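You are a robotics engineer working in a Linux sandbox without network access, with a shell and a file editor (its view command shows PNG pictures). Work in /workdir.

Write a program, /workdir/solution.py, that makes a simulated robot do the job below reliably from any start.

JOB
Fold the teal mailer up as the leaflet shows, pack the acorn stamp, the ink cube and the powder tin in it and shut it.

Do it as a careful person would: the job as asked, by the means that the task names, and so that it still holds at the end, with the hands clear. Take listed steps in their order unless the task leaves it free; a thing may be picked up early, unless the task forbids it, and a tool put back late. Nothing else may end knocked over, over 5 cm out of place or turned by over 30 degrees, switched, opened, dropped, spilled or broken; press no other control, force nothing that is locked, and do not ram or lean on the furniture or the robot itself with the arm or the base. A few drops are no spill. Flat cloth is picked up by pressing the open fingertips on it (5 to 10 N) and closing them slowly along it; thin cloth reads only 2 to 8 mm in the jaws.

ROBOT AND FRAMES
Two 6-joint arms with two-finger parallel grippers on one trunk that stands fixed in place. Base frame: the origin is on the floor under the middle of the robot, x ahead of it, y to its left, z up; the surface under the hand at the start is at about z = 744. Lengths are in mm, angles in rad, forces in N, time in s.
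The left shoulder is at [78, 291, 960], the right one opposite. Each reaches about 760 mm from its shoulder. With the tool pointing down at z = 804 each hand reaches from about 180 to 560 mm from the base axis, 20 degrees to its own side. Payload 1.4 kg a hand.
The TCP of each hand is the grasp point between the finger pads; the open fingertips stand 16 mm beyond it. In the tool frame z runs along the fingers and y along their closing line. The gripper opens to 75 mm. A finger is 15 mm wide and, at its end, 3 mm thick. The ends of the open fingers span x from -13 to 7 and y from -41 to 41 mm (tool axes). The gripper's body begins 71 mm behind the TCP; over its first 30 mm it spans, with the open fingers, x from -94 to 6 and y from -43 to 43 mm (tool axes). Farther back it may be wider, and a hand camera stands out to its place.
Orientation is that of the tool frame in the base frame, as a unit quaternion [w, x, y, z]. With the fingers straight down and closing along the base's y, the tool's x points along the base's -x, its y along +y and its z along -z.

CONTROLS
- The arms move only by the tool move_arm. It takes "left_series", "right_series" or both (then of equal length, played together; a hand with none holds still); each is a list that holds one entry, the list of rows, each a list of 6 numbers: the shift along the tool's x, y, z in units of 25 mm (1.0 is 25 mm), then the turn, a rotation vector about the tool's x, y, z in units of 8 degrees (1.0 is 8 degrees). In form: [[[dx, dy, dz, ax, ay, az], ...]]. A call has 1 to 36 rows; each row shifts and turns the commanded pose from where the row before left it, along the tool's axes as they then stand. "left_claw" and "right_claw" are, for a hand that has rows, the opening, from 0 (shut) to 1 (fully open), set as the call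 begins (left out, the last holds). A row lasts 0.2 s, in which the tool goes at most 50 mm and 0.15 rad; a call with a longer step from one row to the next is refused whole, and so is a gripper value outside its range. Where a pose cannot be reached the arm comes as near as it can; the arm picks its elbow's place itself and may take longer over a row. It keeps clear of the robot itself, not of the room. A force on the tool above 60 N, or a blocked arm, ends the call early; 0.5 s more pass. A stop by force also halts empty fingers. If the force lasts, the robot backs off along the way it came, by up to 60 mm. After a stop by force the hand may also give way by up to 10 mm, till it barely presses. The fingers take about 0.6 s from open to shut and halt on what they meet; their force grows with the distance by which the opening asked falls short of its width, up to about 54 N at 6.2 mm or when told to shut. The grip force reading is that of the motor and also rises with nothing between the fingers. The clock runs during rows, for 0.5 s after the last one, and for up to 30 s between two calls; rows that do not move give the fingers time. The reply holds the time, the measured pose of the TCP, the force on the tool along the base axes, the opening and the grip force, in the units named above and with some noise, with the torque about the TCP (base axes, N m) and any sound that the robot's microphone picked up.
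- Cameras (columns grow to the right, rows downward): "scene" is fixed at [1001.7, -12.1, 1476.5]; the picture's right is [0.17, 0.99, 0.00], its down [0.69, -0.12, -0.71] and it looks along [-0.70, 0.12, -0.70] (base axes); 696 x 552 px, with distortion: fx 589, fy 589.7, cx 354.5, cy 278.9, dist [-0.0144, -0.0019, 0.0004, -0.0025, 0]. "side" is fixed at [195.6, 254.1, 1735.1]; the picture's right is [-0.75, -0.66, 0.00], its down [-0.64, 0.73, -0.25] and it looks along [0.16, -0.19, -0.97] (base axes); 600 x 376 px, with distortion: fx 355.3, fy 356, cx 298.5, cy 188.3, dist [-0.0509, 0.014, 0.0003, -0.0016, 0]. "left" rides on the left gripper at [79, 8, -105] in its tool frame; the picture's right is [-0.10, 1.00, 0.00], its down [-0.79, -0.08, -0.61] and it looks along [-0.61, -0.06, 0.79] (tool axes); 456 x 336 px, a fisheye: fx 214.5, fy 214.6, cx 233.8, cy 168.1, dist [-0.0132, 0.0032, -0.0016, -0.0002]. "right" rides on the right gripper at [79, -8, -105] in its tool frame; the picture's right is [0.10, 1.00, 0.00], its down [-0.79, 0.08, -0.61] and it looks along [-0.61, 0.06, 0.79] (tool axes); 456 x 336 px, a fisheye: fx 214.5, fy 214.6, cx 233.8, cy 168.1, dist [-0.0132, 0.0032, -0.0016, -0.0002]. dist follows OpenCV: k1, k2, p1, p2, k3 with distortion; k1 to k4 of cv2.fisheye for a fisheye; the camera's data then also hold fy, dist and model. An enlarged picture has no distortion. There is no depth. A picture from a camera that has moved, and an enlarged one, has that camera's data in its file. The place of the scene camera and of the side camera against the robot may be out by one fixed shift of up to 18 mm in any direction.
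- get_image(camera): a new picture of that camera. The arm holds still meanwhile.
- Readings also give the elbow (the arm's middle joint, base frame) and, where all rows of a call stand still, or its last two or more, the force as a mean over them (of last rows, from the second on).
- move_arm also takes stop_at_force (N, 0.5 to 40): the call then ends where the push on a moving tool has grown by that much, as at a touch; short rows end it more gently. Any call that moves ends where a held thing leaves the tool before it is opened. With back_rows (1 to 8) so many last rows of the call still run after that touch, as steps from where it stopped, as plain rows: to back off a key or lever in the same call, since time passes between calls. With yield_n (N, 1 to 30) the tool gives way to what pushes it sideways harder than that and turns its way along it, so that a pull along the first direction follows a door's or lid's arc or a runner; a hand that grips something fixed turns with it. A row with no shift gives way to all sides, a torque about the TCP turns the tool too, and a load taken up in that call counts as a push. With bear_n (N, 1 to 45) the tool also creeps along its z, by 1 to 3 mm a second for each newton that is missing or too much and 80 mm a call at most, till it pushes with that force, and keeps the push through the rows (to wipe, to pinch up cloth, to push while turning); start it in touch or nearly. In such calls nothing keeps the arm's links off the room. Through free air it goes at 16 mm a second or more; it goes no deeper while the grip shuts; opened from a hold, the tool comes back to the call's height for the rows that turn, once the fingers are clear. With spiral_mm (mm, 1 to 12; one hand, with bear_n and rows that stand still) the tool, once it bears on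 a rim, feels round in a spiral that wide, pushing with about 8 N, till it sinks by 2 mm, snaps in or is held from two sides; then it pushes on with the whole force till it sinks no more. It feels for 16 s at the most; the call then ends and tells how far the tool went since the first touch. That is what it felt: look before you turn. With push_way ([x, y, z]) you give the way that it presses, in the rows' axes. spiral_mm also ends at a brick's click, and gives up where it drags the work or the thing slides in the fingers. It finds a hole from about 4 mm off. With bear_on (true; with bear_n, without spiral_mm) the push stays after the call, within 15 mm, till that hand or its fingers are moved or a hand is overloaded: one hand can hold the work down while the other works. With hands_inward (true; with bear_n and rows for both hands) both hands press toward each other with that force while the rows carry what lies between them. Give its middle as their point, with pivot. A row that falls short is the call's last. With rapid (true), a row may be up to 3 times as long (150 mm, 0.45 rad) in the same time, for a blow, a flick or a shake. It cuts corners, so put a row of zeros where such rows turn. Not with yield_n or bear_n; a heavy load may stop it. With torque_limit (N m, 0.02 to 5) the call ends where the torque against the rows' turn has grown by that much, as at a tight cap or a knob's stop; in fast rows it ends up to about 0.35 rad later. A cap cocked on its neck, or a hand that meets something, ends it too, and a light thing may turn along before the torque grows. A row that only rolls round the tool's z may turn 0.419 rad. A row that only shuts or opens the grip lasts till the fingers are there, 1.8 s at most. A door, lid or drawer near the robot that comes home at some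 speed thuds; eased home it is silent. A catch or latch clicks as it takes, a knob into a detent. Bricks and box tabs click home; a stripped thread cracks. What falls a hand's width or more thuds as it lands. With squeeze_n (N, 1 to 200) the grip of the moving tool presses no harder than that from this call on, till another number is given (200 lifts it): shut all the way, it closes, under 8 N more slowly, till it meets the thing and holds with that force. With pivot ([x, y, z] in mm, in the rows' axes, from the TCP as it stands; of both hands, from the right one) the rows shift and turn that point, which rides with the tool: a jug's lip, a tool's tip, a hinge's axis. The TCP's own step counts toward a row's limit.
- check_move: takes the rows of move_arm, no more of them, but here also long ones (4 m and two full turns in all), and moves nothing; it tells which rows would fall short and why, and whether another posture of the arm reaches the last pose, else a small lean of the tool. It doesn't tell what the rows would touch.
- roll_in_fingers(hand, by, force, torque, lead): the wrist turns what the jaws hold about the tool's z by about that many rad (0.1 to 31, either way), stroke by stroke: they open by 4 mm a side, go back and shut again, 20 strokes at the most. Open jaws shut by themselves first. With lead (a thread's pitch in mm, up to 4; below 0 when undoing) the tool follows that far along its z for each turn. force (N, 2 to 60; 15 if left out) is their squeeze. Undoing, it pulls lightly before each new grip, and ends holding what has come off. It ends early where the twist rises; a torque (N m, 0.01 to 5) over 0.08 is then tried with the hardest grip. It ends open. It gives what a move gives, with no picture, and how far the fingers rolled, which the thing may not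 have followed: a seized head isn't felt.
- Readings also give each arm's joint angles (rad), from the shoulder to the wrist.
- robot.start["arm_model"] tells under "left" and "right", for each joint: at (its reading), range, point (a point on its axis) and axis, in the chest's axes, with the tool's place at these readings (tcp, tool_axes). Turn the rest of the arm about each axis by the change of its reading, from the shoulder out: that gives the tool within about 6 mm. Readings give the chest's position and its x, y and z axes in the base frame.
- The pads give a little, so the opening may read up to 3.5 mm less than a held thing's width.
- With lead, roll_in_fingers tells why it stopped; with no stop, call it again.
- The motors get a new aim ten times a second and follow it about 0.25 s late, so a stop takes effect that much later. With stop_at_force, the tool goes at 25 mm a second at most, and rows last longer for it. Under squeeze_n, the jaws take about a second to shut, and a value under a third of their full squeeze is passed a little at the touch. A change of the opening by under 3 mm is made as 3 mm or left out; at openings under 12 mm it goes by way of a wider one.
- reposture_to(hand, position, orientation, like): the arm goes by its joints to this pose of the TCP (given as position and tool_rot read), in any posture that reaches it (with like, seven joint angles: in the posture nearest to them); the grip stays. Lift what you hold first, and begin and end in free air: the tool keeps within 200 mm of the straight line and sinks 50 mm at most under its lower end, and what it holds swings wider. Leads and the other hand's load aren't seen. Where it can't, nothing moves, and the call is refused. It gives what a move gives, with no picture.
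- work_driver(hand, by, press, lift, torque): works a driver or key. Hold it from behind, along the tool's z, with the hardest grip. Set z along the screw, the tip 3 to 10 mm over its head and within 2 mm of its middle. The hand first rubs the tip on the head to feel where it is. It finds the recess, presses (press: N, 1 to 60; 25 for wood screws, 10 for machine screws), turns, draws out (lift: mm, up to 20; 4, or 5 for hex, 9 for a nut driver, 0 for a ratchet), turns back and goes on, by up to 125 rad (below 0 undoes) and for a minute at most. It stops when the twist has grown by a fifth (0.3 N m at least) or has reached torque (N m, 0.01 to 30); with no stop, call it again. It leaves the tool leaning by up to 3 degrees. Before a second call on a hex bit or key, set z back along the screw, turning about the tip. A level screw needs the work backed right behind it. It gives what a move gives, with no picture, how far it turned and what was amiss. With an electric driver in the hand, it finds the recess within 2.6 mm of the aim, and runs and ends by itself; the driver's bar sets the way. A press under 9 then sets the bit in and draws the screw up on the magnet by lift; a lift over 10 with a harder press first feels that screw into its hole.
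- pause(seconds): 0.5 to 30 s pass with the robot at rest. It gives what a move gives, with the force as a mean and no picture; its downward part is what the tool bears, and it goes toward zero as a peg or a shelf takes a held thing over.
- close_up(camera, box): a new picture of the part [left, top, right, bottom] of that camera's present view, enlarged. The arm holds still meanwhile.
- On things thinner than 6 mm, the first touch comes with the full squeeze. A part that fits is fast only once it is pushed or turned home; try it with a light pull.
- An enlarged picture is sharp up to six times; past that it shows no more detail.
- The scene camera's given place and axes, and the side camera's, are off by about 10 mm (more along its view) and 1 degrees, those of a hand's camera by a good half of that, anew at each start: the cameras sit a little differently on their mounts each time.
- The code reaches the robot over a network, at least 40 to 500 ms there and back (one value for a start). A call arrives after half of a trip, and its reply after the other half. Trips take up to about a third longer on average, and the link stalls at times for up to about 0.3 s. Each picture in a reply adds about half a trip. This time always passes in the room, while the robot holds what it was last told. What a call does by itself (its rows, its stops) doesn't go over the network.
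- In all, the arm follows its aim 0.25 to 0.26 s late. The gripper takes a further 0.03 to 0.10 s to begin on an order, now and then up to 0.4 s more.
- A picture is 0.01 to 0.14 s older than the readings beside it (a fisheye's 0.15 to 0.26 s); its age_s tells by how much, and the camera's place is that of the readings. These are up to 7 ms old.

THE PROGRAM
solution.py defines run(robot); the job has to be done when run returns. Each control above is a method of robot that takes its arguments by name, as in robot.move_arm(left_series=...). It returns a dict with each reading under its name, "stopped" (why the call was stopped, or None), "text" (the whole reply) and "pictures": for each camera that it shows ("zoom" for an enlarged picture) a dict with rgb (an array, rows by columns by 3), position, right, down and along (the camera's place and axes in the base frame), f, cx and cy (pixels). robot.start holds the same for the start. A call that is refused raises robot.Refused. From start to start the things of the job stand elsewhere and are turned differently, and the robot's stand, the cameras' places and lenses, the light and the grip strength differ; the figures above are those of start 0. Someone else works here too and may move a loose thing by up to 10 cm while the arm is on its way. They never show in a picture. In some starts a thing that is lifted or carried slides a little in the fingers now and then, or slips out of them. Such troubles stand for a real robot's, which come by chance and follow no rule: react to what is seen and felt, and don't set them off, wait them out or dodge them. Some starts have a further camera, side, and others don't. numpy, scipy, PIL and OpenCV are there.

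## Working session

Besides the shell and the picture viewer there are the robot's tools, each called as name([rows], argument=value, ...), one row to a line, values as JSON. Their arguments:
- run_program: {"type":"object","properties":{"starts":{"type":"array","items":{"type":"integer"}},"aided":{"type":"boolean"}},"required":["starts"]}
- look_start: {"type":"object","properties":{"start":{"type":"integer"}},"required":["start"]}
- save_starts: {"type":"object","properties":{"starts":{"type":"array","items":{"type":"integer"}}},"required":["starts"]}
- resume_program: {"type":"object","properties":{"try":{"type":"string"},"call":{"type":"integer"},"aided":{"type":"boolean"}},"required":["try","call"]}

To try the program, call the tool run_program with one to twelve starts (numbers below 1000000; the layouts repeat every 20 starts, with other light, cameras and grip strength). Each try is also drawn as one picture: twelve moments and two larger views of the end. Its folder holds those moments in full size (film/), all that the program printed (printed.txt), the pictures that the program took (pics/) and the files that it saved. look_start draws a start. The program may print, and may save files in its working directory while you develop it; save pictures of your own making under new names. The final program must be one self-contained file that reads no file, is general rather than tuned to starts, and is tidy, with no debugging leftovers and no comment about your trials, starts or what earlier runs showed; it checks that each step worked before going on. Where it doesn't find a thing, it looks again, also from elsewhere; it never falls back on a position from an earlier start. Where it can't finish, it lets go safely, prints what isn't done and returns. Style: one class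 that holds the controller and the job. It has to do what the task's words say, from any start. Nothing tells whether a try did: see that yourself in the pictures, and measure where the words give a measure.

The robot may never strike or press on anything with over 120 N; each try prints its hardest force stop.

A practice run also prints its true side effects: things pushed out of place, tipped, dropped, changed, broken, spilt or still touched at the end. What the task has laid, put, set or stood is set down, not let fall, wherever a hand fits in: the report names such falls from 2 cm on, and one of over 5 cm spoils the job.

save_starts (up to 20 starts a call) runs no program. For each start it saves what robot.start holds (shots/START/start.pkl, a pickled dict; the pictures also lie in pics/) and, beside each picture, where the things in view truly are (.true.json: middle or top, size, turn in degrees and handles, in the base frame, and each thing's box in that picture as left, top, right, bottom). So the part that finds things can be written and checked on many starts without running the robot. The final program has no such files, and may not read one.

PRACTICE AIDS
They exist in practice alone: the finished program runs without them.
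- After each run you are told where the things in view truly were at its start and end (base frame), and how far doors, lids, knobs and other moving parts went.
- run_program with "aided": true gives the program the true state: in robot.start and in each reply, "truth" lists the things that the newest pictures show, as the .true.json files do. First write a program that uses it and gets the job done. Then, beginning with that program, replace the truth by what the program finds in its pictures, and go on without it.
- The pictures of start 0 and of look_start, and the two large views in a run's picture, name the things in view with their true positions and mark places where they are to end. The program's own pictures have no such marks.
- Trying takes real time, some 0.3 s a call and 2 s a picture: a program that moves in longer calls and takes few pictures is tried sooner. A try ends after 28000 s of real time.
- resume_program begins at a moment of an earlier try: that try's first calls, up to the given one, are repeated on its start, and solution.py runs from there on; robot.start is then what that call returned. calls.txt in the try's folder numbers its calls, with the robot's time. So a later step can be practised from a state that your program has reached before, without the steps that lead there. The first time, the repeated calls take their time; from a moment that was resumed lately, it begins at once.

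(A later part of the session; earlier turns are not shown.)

```bash
cd /workdir && ls -la dev && wc -l dev/*.py
```

```text
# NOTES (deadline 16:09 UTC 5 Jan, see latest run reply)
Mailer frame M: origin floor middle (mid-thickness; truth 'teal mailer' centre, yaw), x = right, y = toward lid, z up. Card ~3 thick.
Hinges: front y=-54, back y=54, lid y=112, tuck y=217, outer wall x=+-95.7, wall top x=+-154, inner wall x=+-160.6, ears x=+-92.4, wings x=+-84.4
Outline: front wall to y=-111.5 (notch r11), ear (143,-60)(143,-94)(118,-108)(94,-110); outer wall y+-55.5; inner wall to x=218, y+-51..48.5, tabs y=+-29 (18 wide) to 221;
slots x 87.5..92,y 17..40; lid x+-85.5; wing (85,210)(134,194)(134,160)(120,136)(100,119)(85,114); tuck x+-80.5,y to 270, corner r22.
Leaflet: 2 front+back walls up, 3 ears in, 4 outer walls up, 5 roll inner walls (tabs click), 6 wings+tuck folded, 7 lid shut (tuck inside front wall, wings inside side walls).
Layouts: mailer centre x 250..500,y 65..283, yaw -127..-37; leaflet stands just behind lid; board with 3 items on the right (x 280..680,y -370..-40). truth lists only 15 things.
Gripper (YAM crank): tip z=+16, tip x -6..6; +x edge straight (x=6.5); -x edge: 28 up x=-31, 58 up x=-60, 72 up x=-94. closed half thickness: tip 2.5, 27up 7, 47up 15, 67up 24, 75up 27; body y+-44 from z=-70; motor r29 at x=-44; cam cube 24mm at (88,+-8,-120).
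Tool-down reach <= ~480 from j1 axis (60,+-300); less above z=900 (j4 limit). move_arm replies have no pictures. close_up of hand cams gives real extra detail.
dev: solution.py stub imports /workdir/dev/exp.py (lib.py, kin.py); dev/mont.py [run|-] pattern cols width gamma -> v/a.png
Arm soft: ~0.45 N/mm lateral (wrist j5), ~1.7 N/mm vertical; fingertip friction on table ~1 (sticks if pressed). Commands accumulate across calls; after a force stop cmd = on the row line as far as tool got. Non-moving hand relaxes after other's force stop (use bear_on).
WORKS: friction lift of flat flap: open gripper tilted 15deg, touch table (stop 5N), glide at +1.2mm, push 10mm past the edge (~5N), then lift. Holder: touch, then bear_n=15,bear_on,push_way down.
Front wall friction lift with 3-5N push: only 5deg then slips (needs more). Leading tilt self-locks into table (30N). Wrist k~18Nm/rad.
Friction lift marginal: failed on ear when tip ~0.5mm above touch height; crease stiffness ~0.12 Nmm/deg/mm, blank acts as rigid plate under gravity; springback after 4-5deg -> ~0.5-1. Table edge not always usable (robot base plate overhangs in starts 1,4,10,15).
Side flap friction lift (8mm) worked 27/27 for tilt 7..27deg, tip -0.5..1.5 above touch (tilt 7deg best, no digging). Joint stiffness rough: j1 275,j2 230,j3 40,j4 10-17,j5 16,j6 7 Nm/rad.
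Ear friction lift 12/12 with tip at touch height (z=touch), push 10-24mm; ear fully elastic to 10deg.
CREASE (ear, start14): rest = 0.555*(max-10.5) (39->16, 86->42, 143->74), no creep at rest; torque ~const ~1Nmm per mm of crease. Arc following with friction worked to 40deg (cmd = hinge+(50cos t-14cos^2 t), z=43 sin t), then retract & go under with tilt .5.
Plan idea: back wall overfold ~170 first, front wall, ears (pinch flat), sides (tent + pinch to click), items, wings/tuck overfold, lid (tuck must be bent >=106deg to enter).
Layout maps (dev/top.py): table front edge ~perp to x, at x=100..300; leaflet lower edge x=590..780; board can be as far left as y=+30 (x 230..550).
Front wall friction lift WORKS with 11-15N push in line with holder (40N), using compliance feed-forward c.loaded(); 7N fails. Self-collision check acts on COMMANDED pose (~10-15mm margin), reported only in text ("out of reach ... would meet the other arm"), 'stopped' stays None.
total 148
drwxr-xr-x 3 agent agent  4096 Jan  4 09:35 .
drwxr-xr-x 8 agent agent  4096 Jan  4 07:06 ..
drwxr-xr-x 2 agent agent  4096 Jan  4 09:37 __pycache__
-rw-r--r-- 1 agent agent  1748 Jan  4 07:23 col.py
-rw-r--r-- 1 agent agent  3570 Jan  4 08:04 dry.py
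-rw-r--r-- 1 agent agent  1416 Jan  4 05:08 e1.py
-rw-r--r-- 1 agent agent    20 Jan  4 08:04 exp.py
-rw-r--r-- 1 agent agent  1297 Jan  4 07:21 fit2.py
-rw-r--r-- 1 agent agent  1401 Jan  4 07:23 fitcol.py
-rw-r--r-- 1 agent agent 10574 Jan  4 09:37 job.py
-rw-r--r-- 1 agent agent  4463 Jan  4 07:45 job_old1.py
-rw-r--r-- 1 agent agent  8868 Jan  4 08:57 job_old2.py
-rw-r--r-- 1 agent agent 11229 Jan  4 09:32 job_old3.py
-rw-r--r-- 1 agent agent  1602 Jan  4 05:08 kin.py
-rwxr-xr-x 1 agent agent   176 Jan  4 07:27 l
-rw-r--r-- 1 agent agent  7689 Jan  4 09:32 lib.py
-rw-r--r-- 1 agent agent   972 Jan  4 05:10 mont.py
-rw-r--r-- 1 agent agent   883 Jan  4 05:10 reach.py
-rw-r--r-- 1 agent agent   961 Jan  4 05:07 rect.py
-rw-r--r-- 1 agent agent   916 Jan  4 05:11 rg.py
-rwxr-xr-x 1 agent agent   143 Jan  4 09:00 s
-rw-r--r-- 1 agent agent   387 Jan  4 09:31 showlog.py
-rw-r--r-- 1 agent agent 14227 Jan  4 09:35 sim.py
-rw-r--r-- 1 agent agent   758 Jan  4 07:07 stiff.py
-rw-r--r-- 1 agent agent  1219 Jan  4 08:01 t_needle.py
-rw-r--r-- 1 agent agent   972 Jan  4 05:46 top.py
   26 dev/col.py
   51 dev/dry.py
   26 dev/e1.py
    1 dev/exp.py
   19 dev/fit2.py
   25 dev/fitcol.py
  154 dev/job.py
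   78 dev/job_old1.py
  135 dev/job_old2.py
  160 dev/job_old3.py
   39 dev/kin.py
  149 dev/lib.py
   13 dev/mont.py
   15 dev/reach.py
   20 dev/rect.py
   16 dev/rg.py
    5 dev/showlog.py
  155 dev/sim.py
   17 dev/stiff.py
   17 dev/t_needle.py
   20 dev/top.py
 1141 total
```

```bash
cd /workdir && cat dev/lib.py dev/kin.py
```

```text
import numpy as np, cv2, pickle, os
from kin import *
np.set_printoptions(precision=1,suppress=True,linewidth=200)
def unit(v): v=np.array(v,float); return v/np.linalg.norm(v)
def frame(z,x=None,y=None):
    z=unit(z)
    if x is not None: x=unit(np.array(x,float)-z*np.dot(x,z)); y=np.cross(z,x)
    else: y=unit(np.array(y,float)-z*np.dot(y,z)); x=np.cross(y,z)
    return np.column_stack([x,y,z])
def project(c,P):
    P=np.atleast_2d(P)-c['position']
    x,y,z=P@c['right'],P@c['down'],P@c['along']
    m=c.get('model');d=c.get('dist')
    if m=='fisheye':
        r=np.hypot(x,y)+1e-9;t=np.arctan2(r,z);t2=t*t
        k=t*(1+t2*(d[0]+t2*(d[1]+t2*(d[2]+t2*d[3]))))/r
        a,b=x*k,y*k
    else:
        a,b=x/z,y/z
        if m=='radial':
            r2=a*a+b*b;k=1+r2*(d[0]+r2*(d[1]+r2*d[4]))
            a,b=a*k+2*d[2]*a*b+d[3]*(r2+2*a*a),b*k+d[2]*(r2+2*b*b)+2*d[3]*a*b
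    return np.column_stack([c['f']*a+c['cx'],c.get('fy',c['f'])*b+c['cy']])
H=('left','right')
class Blocked(Exception): pass
class Ctl:
    def __init__(s,robot,start=None):
        s.r=robot;st=start or robot.start;s.start=st;s.last=dict(robot.start)
        s.arm={h:Arm(st['arm_model'][h],np.array(st['chest position'])) for h in H}
        s.cmd={h:s.pose(h) for h in H};s.n=0;s.truth={};s.note(robot.start);s.ns=0;s.log=[]
    def __getstate__(s):
        d=dict(s.__dict__);d.pop('r');return d
    def note(s,r):
        for k,v in r.items():
            if k!='pictures': s.last[k]=v
        for t in r.get('truth') or []: s.truth[t['name'].replace('teal mailer','').strip()]=t
    def call(s,name,**k):
        r=getattr(s.r,name)(**k);s.n+=1;s.note(r);return r
    def pose(s,h): return np.array(s.last[h+'_position']),quat(s.last[h+'_tool_rot'])
    def q(s,h): return np.array(s.last[h+'_joint angles'])[[0,1,3,4,5,6]]
    def F(s,h): return np.array(s.last[h+'_force'])
    def interp(s,h,way,v,w):
        p,R=s.cmd[h];out=[];base=s.arm[h].pt[0]
        def split(p,R):
            a=np.cross([0,0,-1],R[:,2]);n=np.linalg.norm(a);a=a/max(n,1e-9)*np.arctan2(n,-R[2,2])
            x=rotv(-a)@R[:,0];nat=np.arctan2(*(p-base)[1::-1])+np.pi
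            return a,nat+(np.arctan2(x[1],x[0])-nat+np.pi)%(2*np.pi)-np.pi
        for p1,R1 in way:
            p1=np.array(p1,float);R1=R if R1 is None else R1
            (a,r),(a1,r1)=split(p,R),split(p1,R1)
            n=max(1,int(np.ceil(max(np.linalg.norm(p1-p)/v,1.1*np.hypot(np.linalg.norm(a1-a),r1-r)/w)-1e-6)))
            for t in np.arange(1,n+1)/n:
                out.append((p+(p1-p)*t,rotv(a+(a1-a)*t)@rotv([0,0,r+(r1-r)*t])@np.diag([1.,-1,-1])))
            p,R=p1,R1
        return out
    def move(s,left=None,right=None,v=30,w=.13,claw=None,**kw):
        paths={h:s.interp(h,x,v,w) for h,x in(('left',left),('right',right)) if x is not None}
        n=max(map(len,paths.values()))
        for h,P in paths.items():
            P+=[P[-1]]*(n-len(P))
            q=s.q(h);bad=0
            for p,R in P:
                q,e=s.arm[h].ik(p,R,q);bad=max(bad,e)
            if bad>1: print('!! unreachable',h,round(bad,1),np.round(q,2).tolist())
            if bad>15: raise Blocked()
        i=0
        while i<n:
            a=dict(kw);kept={h:s.cmd[h] for h in H if h not in paths}
            for h,P in paths.items():
                p,R=s.cmd[h];rows=[]
                for p1,R1 in P[i:i+36]:
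                    rows.append(np.r_[R.T@(p1-p)/25,np.degrees(logr(R.T@R1))/8].tolist());p,R=p1,R1
                a[h+'_series']=[rows];s.cmd[h]=(p,R)
                if claw is not None: a[h+'_claw']=claw[h] if isinstance(claw,dict) else claw
            r=s.call('move_arm',**a)
            s.log.append((dict(s.cmd),{k:v for k,v in r.items() if k not in('pictures','truth')},list(paths),kw))
            for l in r['text'].split('\n'):
                if 'out of reach' in l: print('!!',s.n,l[:10],l[55:230]);raise Blocked()
                if l.startswith('heard'): print('  ',l);s.heard=l
            if r['stopped']:
                print('  STOP',r['stopped'][:60])
                for h in H: s.cmd[h]=s.pose(h)
                if 'held thing' not in r['stopped']: raise Blocked()
                s.move(**{h:[c] for h,c in kept.items()},v=12)
                i+=int(r['stopped'].split()[3])-1
                return s.move(**{h:P[i:] for h,P in paths.items()},v=v,w=w,claw=claw,**kw)
            i+=36
        return r
    def go(s,h,p,R=None,**k): return s.move(**{h:[(p,R)]},**k)
    def rel(s,h,d,**k): return s.go(h,s.cmd[h][0]+np.array(d,float),**k)
    def show(s,h,tag=''):
        p,R=s.pose(h)
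        print(f'[{s.n}] {tag} t={s.last["clock"]}',h,p,'err',p-s.cmd[h][0],np.degrees(logr(R@s.cmd[h][1].T)),'F',s.F(h),'gap',s.last[h+'_finger_gap'],s.last['stopped'] or '')
    def cam(s,name):
        c=s.start['pictures'][name]
        if name in H:
            p0,R0=np.array(s.start[name+'_position']),quat(s.start[name+'_tool_rot']);p,R=s.pose(name);Q=R@R0.T
            c=dict(c,position=p+Q@(c['position']-p0),right=Q@c['right'],down=Q@c['down'],along=Q@c['along'])
        return c
    def zoom(s,name,P,rad,tag=None):
        c=s.cam(name);u,v=project(c,P)[0];r=rad*c['f']/np.linalg.norm(P-c['position'])
        hh,ww=c['rgb'].shape[:2];a=r*ww/hh
        b=[int(max(0,u-a)),int(max(0,v-r)),int(min(ww,u+a)),int(min(hh,v+r))]
        z=s.call('close_up',camera=name,box=b)['pictures']['zoom']
        if tag: s.save(z,tag)
        return z
    def image(s,name,tag=None):
        z=s.call('get_image',camera=name)['pictures'][name]
        if tag: s.save(z,tag)
        return z
    def save(s,z,tag):
        s.ns+=1;cv2.imwrite(f's{s.ns:03d}_{tag}.png',z['rgb'][:,:,::-1])
        pickle.dump((z,dict(s.last)),open(f's{s.ns:03d}_{tag}.pkl','wb'))
    def M(s):
        t=s.truth[''];a=np.radians(t['yaw'])
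        return np.array(t['centre'],float),rotv([0,0,a])
    def ang(s,full=False):
        d={''.join(w[0] for w in k.split()):round(t['now']) for k,t in s.truth.items() if 'now' in t}
        t=s.truth[''];d.update(zip(['X','Y','Z','yaw','tilt'],map(round,t['centre']+[t['yaw'],t['tilt']])))
        old={} if full else getattr(s,'old',{});ch={k:v for k,v in d.items() if abs(v-old.get(k,0))>1};s.old={**old,**ch}
        print('',*[f'{k}={v}' for k,v in ch.items()],'{'+s.r.flush()+'}' if type(s.r).__name__=='Sim' else '')
    def shot(s,*a,**k):
        if type(s.r).__name__=='Sim': s.r.shot(*a,**k)
    K=np.array([280,280,280,14.5,12,8.])*1000
    def loaded(s,h,p,R,F,at=None):
        """command that leaves the tool at p,R while it pushes with F at point at"""
        q,e=s.arm[h].ik(p,R,s.q(h));p0,R0,J=s.arm[h].jac(q)
        F=np.array(F,float);T=np.cross((at if at is not None else p)-p,F)
        p1,R1=s.arm[h].fk(q+J.T@np.r_[F,T]/s.K)
        return p+p1-p0,R1@R0.T@R

def resume(robot,cls):
    import glob
    if not robot.start.get('clock'): return cls(robot)
    for f in sorted(glob.glob('/workdir/runs/*/ck_*_%s.pkl'%robot.start['clock']))[::-1]:
        d=pickle.load(open(f,'rb'))
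        if np.abs(np.subtract(d['last']['left_position'],robot.start['left_position'])).max()<1:
            c=cls.__new__(cls);c.__dict__.update(d);c.r=robot;c.log=[];c.note(robot.start);return c
    raise SystemExit('no checkpoint')
def stages(c,names):
    for n in names:
        if n in c.done: continue
        print('==',n,'from call',c.n);a=n.split(':')
        try: getattr(c,a[0])(*map(int,a[1:]))
        except Blocked: c.pic(r=260);break
        c.done.append(n)
        c.call('pause',seconds=.5);c.ang(True)
        d=c.__getstate__();d['log']=[];pickle.dump(d,open(f'ck_{c.n}_{c.last["clock"]}.pkl','wb'))
    print('== end at call',c.n);pickle.dump((c.log,c.arm),open('log.pkl','wb'))
import numpy as np
from scipy.spatial.transform import Rotation as Rot

def rotv(v): return Rot.from_rotvec(v).as_matrix()
def logr(R): return Rot.from_matrix(R).as_rotvec()
def quat(q): return Rot.from_quat([q[1],q[2],q[3],q[0]]).as_matrix()
def axrot(a,t):
    K=np.array([[0,-a[2],a[1]],[a[2],0,-a[0]],[-a[1],a[0],0]])
    return np.eye(3)+np.sin(t)*K+(1-np.cos(t))*K@K
class Arm:
    def __init__(s,m,chest):
        i=[0,1,3,4,5,6]
        s.at=np.array(m['at'])[i];s.rng=np.array(m['range'])[i]
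        s.pt=np.array(m['point'])[i]+chest;s.ax=np.array(m['axis'])[i];s.ax/=np.linalg.norm(s.ax,axis=1)[:,None]
        s.tcp=np.array(m['tcp'])+chest
        s.R0=Rot.from_matrix(np.array(m['tool_axes']).T).as_matrix()
    def fk(s,q,full=False):
        R=np.eye(3);t=np.zeros(3);P=[];A=[]
        for k in range(6):
            P.append(R@s.pt[k]+t);A.append(R@s.ax[k])
            Q=axrot(s.ax[k],q[k]-s.at[k])
            t=t+R@(s.pt[k]-Q@s.pt[k]);R=R@Q
        p=R@s.tcp+t
        if full: return p,R@s.R0,np.array(P),np.array(A)
        return p,R@s.R0
    def jac(s,q):
        p,R,P,A=s.fk(q,True)
        return p,R,np.vstack([np.cross(A,p-P).T,A.T])
    def ik(s,p,R,q,n=40):
        q=np.array(q,float)
        for _ in range(n):
            p0,R0,J=s.jac(q)
            e=np.r_[p-p0,200*logr(R@R0.T)];J[3:]*=200
            if np.linalg.norm(e)<.05: break
            d=np.linalg.solve(J.T@J+100*np.eye(6),J.T@e)
            d*=min(1,.5/np.abs(d).max())
            q=np.clip(q+d,s.rng[:,0],s.rng[:,1])
        p0,R0=s.fk(q)
        return q,np.linalg.norm(np.r_[p-p0,200*logr(R@R0.T)])
```

```bash
cd /workdir && cat dev/job.py
```

```text
from lib import *
rad=np.radians;TIP=np.array([0,0,16.]);V=lambda *a:np.array(a,float);Z=V(0,0,1)
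def tool(lx,ly,cam): return frame([np.tan(rad(lx)),np.tan(rad(ly)),-1],x=[*cam,0])
class J(Ctl):
    def __init__(s,robot):
        super().__init__(robot);s.done=[];s.locate();s.R={};s.tip={}
    def locate(s):
        s.image('scene');s.C,s.Q=s.M();s.C[2]=s.start['truth'][0]['centre'][2]
    def use(s,h,R,tip=TIP): s.R[h]=R;s.tip[h]=tip
    def T(s,h,p,F=None,at=None):
        R=s.Q@s.R[h];P=s.C+s.Q@np.array(p,float)
        return (P-R@s.tip[h],R) if F is None else s.loaded(h,P-R@s.tip[h],R,s.Q@np.array(F,float),P if at is None else s.C+s.Q@at)
    def tp(s,h): p,R=s.pose(h);return s.Q.T@(p+R@s.tip[h]-s.C)
    def to(s,h,*P,**k): return s.move(**{h:[s.T(h,p) for p in P]},**k)
    def sl(s,h,tag): print(' ',tag,*s.tp(h).round().astype(int),'F',*(s.Q.T@s.F(h)).round().astype(int),'|',end='');s.ang()
    def need(s,**k):
        d={''.join(w[0] for w in n.split()):t.get('now') for n,t in s.truth.items()}
        for n,(a,b) in k.items():
            if not a<=d[n]<=b: print('FAIL',n,d[n]);raise Blocked()
    def pic(s,p=(0,0,40),r=170): s.zoom('side',s.C+s.Q@V(*p),r,'c')
    def touch(s,h):
        z=s.tp(h)[2];s.rel(h,[0,0,-z-1],v=6);c=-1
        for _ in range(8):
            z=s.tp(h)[2];s.rel(h,[0,0,-3]);c-=3
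            if z-s.tp(h)[2]<1.3: break
        z=s.tp(h)[2];return z+.15*(z-c)
    def hold(s,h,x,y,n=30,ly=0,z=60,lx=35,cam=(1,0),F=(0,0)):
        k=1 if h=='right' else -1
        s.use(h,tool(-lx*k,ly,(k*cam[0],cam[1])));s.to(h,(x,y,z),(x,y,15),claw=0);z=s.touch(h);s.held=V(x,y,z)
        s.move(**{h:[s.T(h,s.held,V(*F,-n)*t) for t in(.3,.6,1)]},v=12);s.sl(h,'hold')
    def unhold(s,h,d=40): s.to(h,s.held,v=15);s.to(h,s.held+d*Z)
    def park(s,*hs):
        s.move(**{h:[(V(300,400 if h=='left' else -300,950),tool(0,0,(-1,0)))] for h in hs})
    def pad(s,h,R,u,claw):
        s.use(h,R,TIP+V(0,-37.5*claw*np.sign(R[:2,1]@u),0))
    def needle(s,h,E,u,cam,r,ang,push,lift,tilt=8):
        s.pad(h,tool(tilt*u[0],tilt*u[1],cam),u,.7);E=V(*E,0);u=V(*u,0)
        s.to(h,E-11*u+60*Z,E-11*u+12*Z,claw=.7);E[2]=z=s.touch(h)
        s.move(**{h:[s.T(h,E-11*u+3*Z),s.T(h,E-9*u,-4*Z),s.T(h,E,-4*Z+7*u),s.T(h,E,push*u-2*Z)]},v=6);s.sl(h,'push %.1f'%z)
        P=[]
        for t in rad(np.arange(2,ang+1,2)):
            d=u*np.cos(t)-Z*np.sin(t);n=u*np.sin(t)+Z*np.cos(t)
            P.append(s.T(h,E+r*u-r*d,push*d+lift*n))
        for p in P[:10],P[10:]: s.move(**{h:p},v=8);s.sl(h,'up')
        s.to(h,E+r*u-(r+12)*d,v=15);s.sl(h,'off');return z
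    def sweep(s,h,O,u,r,a,b,deep,lift,R=None,gap=0,**k):
        """O hinge point, u way from the flat edge to the hinge, r edge radius"""
        O=V(*O,0);u=V(*u,0);P=[]
        for t in np.linspace(a,b,int(abs(a-b)/8)+2):
            t=rad(t);d=u*np.cos(t)-Z*np.sin(t);n=u*np.sin(t)+Z*np.cos(t)
            f=s.R[h][:,2];f=unit(u*(f@u)+Z*f[2])
            p=O-(r+gap)*d+deep*(f if f@n<0 else d)-1.5*n
            P.append(s.T(h,p,lift*n+lift*max(0,np.cos(t))*d))
        s.move(**{h:P},v=15,**k);s.sl(h,b)
    def front0(s):
        h='left';s.park(*H);s.hold('right',30,85,30,5)
        s.needle(h,(-45,-111.5),(0,1),(-1,0),165.5,56,8,2)
    def front1(s):
        h='left';X=-45;s.pad(h,tool(0,28,(-1,0)),(0,1),.6)
        s.sweep(h,(X,54),(0,1),165.5,56,14,0,0,gap=14,claw=.6)
        s.sweep(h,(X,54),(0,1),165.5,14,56,26,2)
        def W(b,g):
            s.use(h,tool(0,90-g,(-1,0)));b,g=rad([b,g]);return s.T(h,(X,54-108*np.cos(b)-31*np.cos(g),108*np.sin(b)+31*np.sin(g)))
        s.move(left=[W(62,62)]*4,claw=0);s.sl(h,'pinch')
        s.move(left=[W(b,g) for b,g in zip(np.linspace(60,28,5),np.linspace(62,80,5))],v=15);s.sl(h,'half');s.unhold('right',30);s.to('right',(200,30,120))
        s.move(left=[W(b,g) for b,g in zip(np.linspace(24,0,4),np.linspace(82,90,4))]+[W(0,g) for g in(100,110,120,100,90)],v=15);s.sl(h,'flat')
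        s.locate();s.hold('right',135,0,42,8,lx=36,cam=(0,-1))
        s.move(left=[W(0,65)],v=15);s.move(left=[s.cmd[h]]*3,claw=.5)
    def front2(s):
        h='left';X=-25;s.locate();s.to(h,(X,-90,75));s.pad(h,tool(22,10,(-1,0)),(0,1),.5);s.to(h,(X,-105,75),(X,-105,25))
        s.sweep(h,(X,-54),(0,1),57.5,50,135,16,4)
        P=lambda r,t,f:s.T(h,(X,-54-r*np.cos(rad(t)),3+r*np.sin(rad(t))),-f*Z+V(0,4*np.sin(rad(t))*(f>0),0))
        for A in [(145,15)],[(160,25)],[(168,35)],[(169,37)]: s.move(left=[P(45,t,f) for t,f in A],v=6);s.sl(h,A[-1])
        s.move(left=[P(45,t,0) for t in(140,110,80)],v=12);s.to(h,(X,-70,100));s.sl(h,'done');s.need(fw=(70,100))
    def back(s):
        h='left';s.locate()
        s.pad(h,tool(15,0,(1,0)),(0,-1),.8);s.to(h,(-107,100,110),(-107,212,90),(-107,212,35),claw=.8)
        s.sweep(h,(-100,54),(0,-1),151,20,80,20,2)
        def W(b,g,f=0,m=0):
            s.use(h,tool(15,g-90,(1,0)));b,g=rad([b,g]);p=V(-100,54+58*np.cos(b),58*np.sin(b))
            return s.T(h,p+68*V(0,np.cos(g),np.sin(g)),m*V(0,-np.sin(b),np.cos(b))-f*Z,p+25*Z)
        s.move(left=[W(83,83,0,4)]*4,claw=0);s.sl(h,'pinch')
        for A in [(100,98,0,4),(115,110,0,5),(130,115,0,7)],[(145,108,3,9)],[(158,98,12,9)],[(166,90,22,9)],[(150,90,0,6),(130,85,0,4),(110,80,0,2),(100,78)]: s.move(left=[W(*a) for a in A],v=8);s.sl(h,A[-1])
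        s.move(left=[s.cmd[h]]*3,claw=.6);s.rel(h,s.Q@V(-70,0,30));s.to(h,(-200,0,140));s.sl(h,'done');s.pic();s.need(bw=(75,100));s.unhold('right',90)
    def ears(s,k):
        h,o=H[::-1] if k>0 else H
        s.use(h,tool(-25*k,0,(0,-1)));s.to(h,(200*k,-20,110),claw=0);s.locate();s.hold(o,-25*k,0,35,8,z=90)
        def P(j,t,d=4):
            z=np.interp(t,[-10,105,166],[12,30,24])+2*(d>6)
            if d!=7 and d!=30: s.use(h,tool(-36*k,np.interp(t,[50,120],[0,18] if j>0 else [10,0]),(k,0)))
            t=rad(t);e=V(k*np.cos(t),-j*np.sin(t),0);n=V(-k*np.sin(t),-j*np.cos(t),0)
            return s.T(h,V(92.4*k,55*j,z)+(37*e if t>0 else 50*e-V(13*k,0,0))-d*n,2*n)
        s.use(h,tool(-60*k,0,(0,-1)));s.to(h,(190*k,90,60),(160*k,115,20))
        s.move(**{h:[P(1,-40,30)]+[P(1,t,7) for t in np.linspace(-40,85,10)]},v=12);s.sl(h,'ear');s.to(h,(135*k,70,24),(175*k,70,60),(175*k,60,80));s.sl(h,'off')
        for j,a in (1,15),(-1,-40):
            s.use(h,tool(-36*k,0,(k,0)));s.to(h,(165*k,60*j,70),(152*k,(70-a)*j,25))
            s.move(**{h:[P(j,a,20)]+[P(j,t) for t in np.linspace(a,166,20)]},v=12);s.sl(h,'ear');s.shot();s.move(**{h:[P(j,t) for t in(140,110,80,55)]},v=15);s.to(h,(150*k,10*j,40),(160*k,0,70));s.sl(h,'off')
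        s.image(h,'h')
        s.need(llw=(-10,10),rlw=(-10,10),**{h[0]+'fe':(75,100),h[0]+'be':(75,100)})
        if k<0: s.unhold(o,80)
    def nudge(s,k):
        h,o=H[::-1] if k>0 else H
        s.locate();s.use(h,tool(-36*k,0,(k,0)));s.to(h,(170*k,-60,45),(130*k,-90,45),(75*k,-90,42));s.to(h,(75*k,-52,42),v=12);s.sl(h,'nudge')
        s.to(h,(75*k,-80,42),(150*k,-80,60),(200*k,0,80))
        s.use(h,tool(-68*k,0,(0,-1)));s.to(h,(190*k,80,60),(150*k,88,28),(78*k,88,28));s.to(h,(78*k,50,28),v=12);s.sl(h,'nudge')
        s.to(h,(78*k,80,28),(150*k,85,28),(190*k,60,80))
    def side1(s,k):
        h,o=H[::-1] if k>0 else H
        s.locate();Y=-4
        s.use(h,tool(0,0,(0,-1)));s.to(h,(230*k,Y,90))
        if k<0: s.hold(o,-25*k,0,35,8,z=90)
        for tilt,push in (8,8),(13,8),(4,7):
            s.needle(h,(218*k,Y),(-k,0),(0,-1),64,56,push,1.6,tilt)
            if sum(s.truth[h+n]['now'] for n in(' outer wall',' wall top',' inner wall'))>9: break
        s.pad(h,tool(-25*k,12,(0,-1)),(-k,0),.6)
        s.sweep(h,(154*k,-8),(-k,0),64,56,20,15,0,gap=18,claw=.6)
        s.sweep(h,(154*k,-8),(-k,0),64,24,62,22,1.6)
        def W(a,g,T=0):
            s.use(h,tool(-k*(90-g),15,(0,-1)));a,g=rad([a,g]);return s.T(h,(k*(95.7+58.3*np.cos(a)+42*np.cos(g)),-8,58.3*np.sin(a)+42*np.sin(g)),T*V(k*np.cos(a),0,np.sin(a)))
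        s.move(**{h:[W(3,65)]*4},claw=0);s.sl(h,'pinch')
        for A in [(3,70,-6),(3,90,-8),(3,112,-8)],[(30,112,-3),(55,112,0),(80,112,0)],[(40,90)]: s.move(**{h:[W(*a) for a in A]},v=10);s.sl(h,A[-1])
        s.move(**{h:[s.cmd[h]]*3},claw=.5);s.rel(h,s.cmd[h][1][:,2]*-40);s.sl(h,'off')
    def side2(s,k):
        h,o=H[::-1] if k>0 else H
        def P(x,z,tilt,fx=0,fz=0):
            s.use(h,tool(-tilt*k,20,(0,-1)));return s.T(h,(k*x,-8,z),V(-k*fx,0,-fz))
        s.move(**{h:[P(200,100,10),P(190,60,10)]},claw=0);s.sl(h,'low')
        for A in [(150,58,10,2),(135,55,10,4,3)],[(128,40,10,4,6)],[(130,25,10,5,8)],[(132,16,10,7,9)],[(130,30,10),(130,60,10),(160,75,10)]:
            s.move(**{h:[P(*a) for a in A]},v=8);s.sl(h,A[-1])
        s.use(h,tool(-45*k,20,(0,-1)));s.to(h,(190*k,-8,60),(180*k,-8,12));s.sweep(h,(95.7*k,-8),(-k,0),60,20,92,14,2);s.sweep(h,(95.7*k,-8),(-k,0),60,92,35,14,0);s.to(h,(190*k,-8,30))
    def side3(s,k):
        h,o=H[::-1] if k>0 else H
        s.locate();s.pad(h,tool(-45*k,22,(0,-1)),(-k,0),.75);s.to(h,(230*k,-10,120),(215*k,-10,28),claw=.75)
        for t,c,x,z in (45,.75,150,28),(45,.75,128,28),(40,.72,113,37),(35,.7,98,40),(20,.65,98,35),(10,.56,98,30),(3,.42,98,28),(0,.28,97,28):
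            s.pad(h,tool(-t*k,15,(0,-1)),(-k,0),c);s.to(h,(x*k,-5,z),v=8,claw=c);s.sl(h,s.last[h+'_finger_gap'])
        s.use(h,s.R[h]);s.heard='';s.move(**{h:[s.T(h,(92.4*k,-5,28))]*4},claw=0);s.sl(h,'sq');s.move(**{h:[s.cmd[h]]*3},claw=0,squeeze_n=10)
        s.to(h,(92.4*k,-5,0),v=5);s.sl(h,'slide');s.to(h,(92.4*k,-5,12),claw=.35,squeeze_n=200)
        s.to(h,(92.4*k,-15,80),(200*k,-15,100));s.sl(h,'off')
        if 'click' not in s.heard: raise Blocked()
        s.unhold(o,80)
    def wing(s,k):
        h,o=H[::-1] if k>0 else H
        s.locate()
        def P(g,t,d=5,r=36,c=.4,f=3):
            s.pad(h,tool(-k*36,0,(k,0)),(0,1),c);t,g=rad([t,g]);u=V(0,np.cos(g),np.sin(g));m=V(0,-np.sin(g),np.cos(g));x=V(k,0,0)
            e=x*np.cos(t)+m*np.sin(t);n=m*np.cos(t)-x*np.sin(t)
            return s.T(h,V(84.4*k,54,58)+60*u+r*e-d*n,f*n)
        s.move(**{h:[P(50,0,28,100),P(50,0,28)]},claw=.4);s.sl(h,'behind')
        for A in [P(60,0,15),P(75,0,10),P(90,0)],[P(90,30),P(90,60)],[P(90,90)],[P(90,120,c=.4)],[P(90,140)]: s.move(**{h:A},v=12);s.sl(h,'w');s.shot('',[(-90,85)])
        s.move(**{h:[P(90,165,c=.1,f=0)]*4},claw=0);s.sl(h,'sq');s.shot()
        s.move(**{h:[P(90,150,f=0)]*2+[P(90,120,f=0),P(88,90,f=0),P(85,60,15,f=0)]},claw=.5,v=10);s.sl(h,'out');s.to(h,(200*k,0,120))
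        s.unhold(o,80)
STAGES='front0 front1 front2 back ears:-1 ears:1 nudge:1 side1:1 side2:1 side3:1 side1:-1 side2:-1 side3:-1'.split()
def run(robot): stages(resume(robot,J),STAGES)
```

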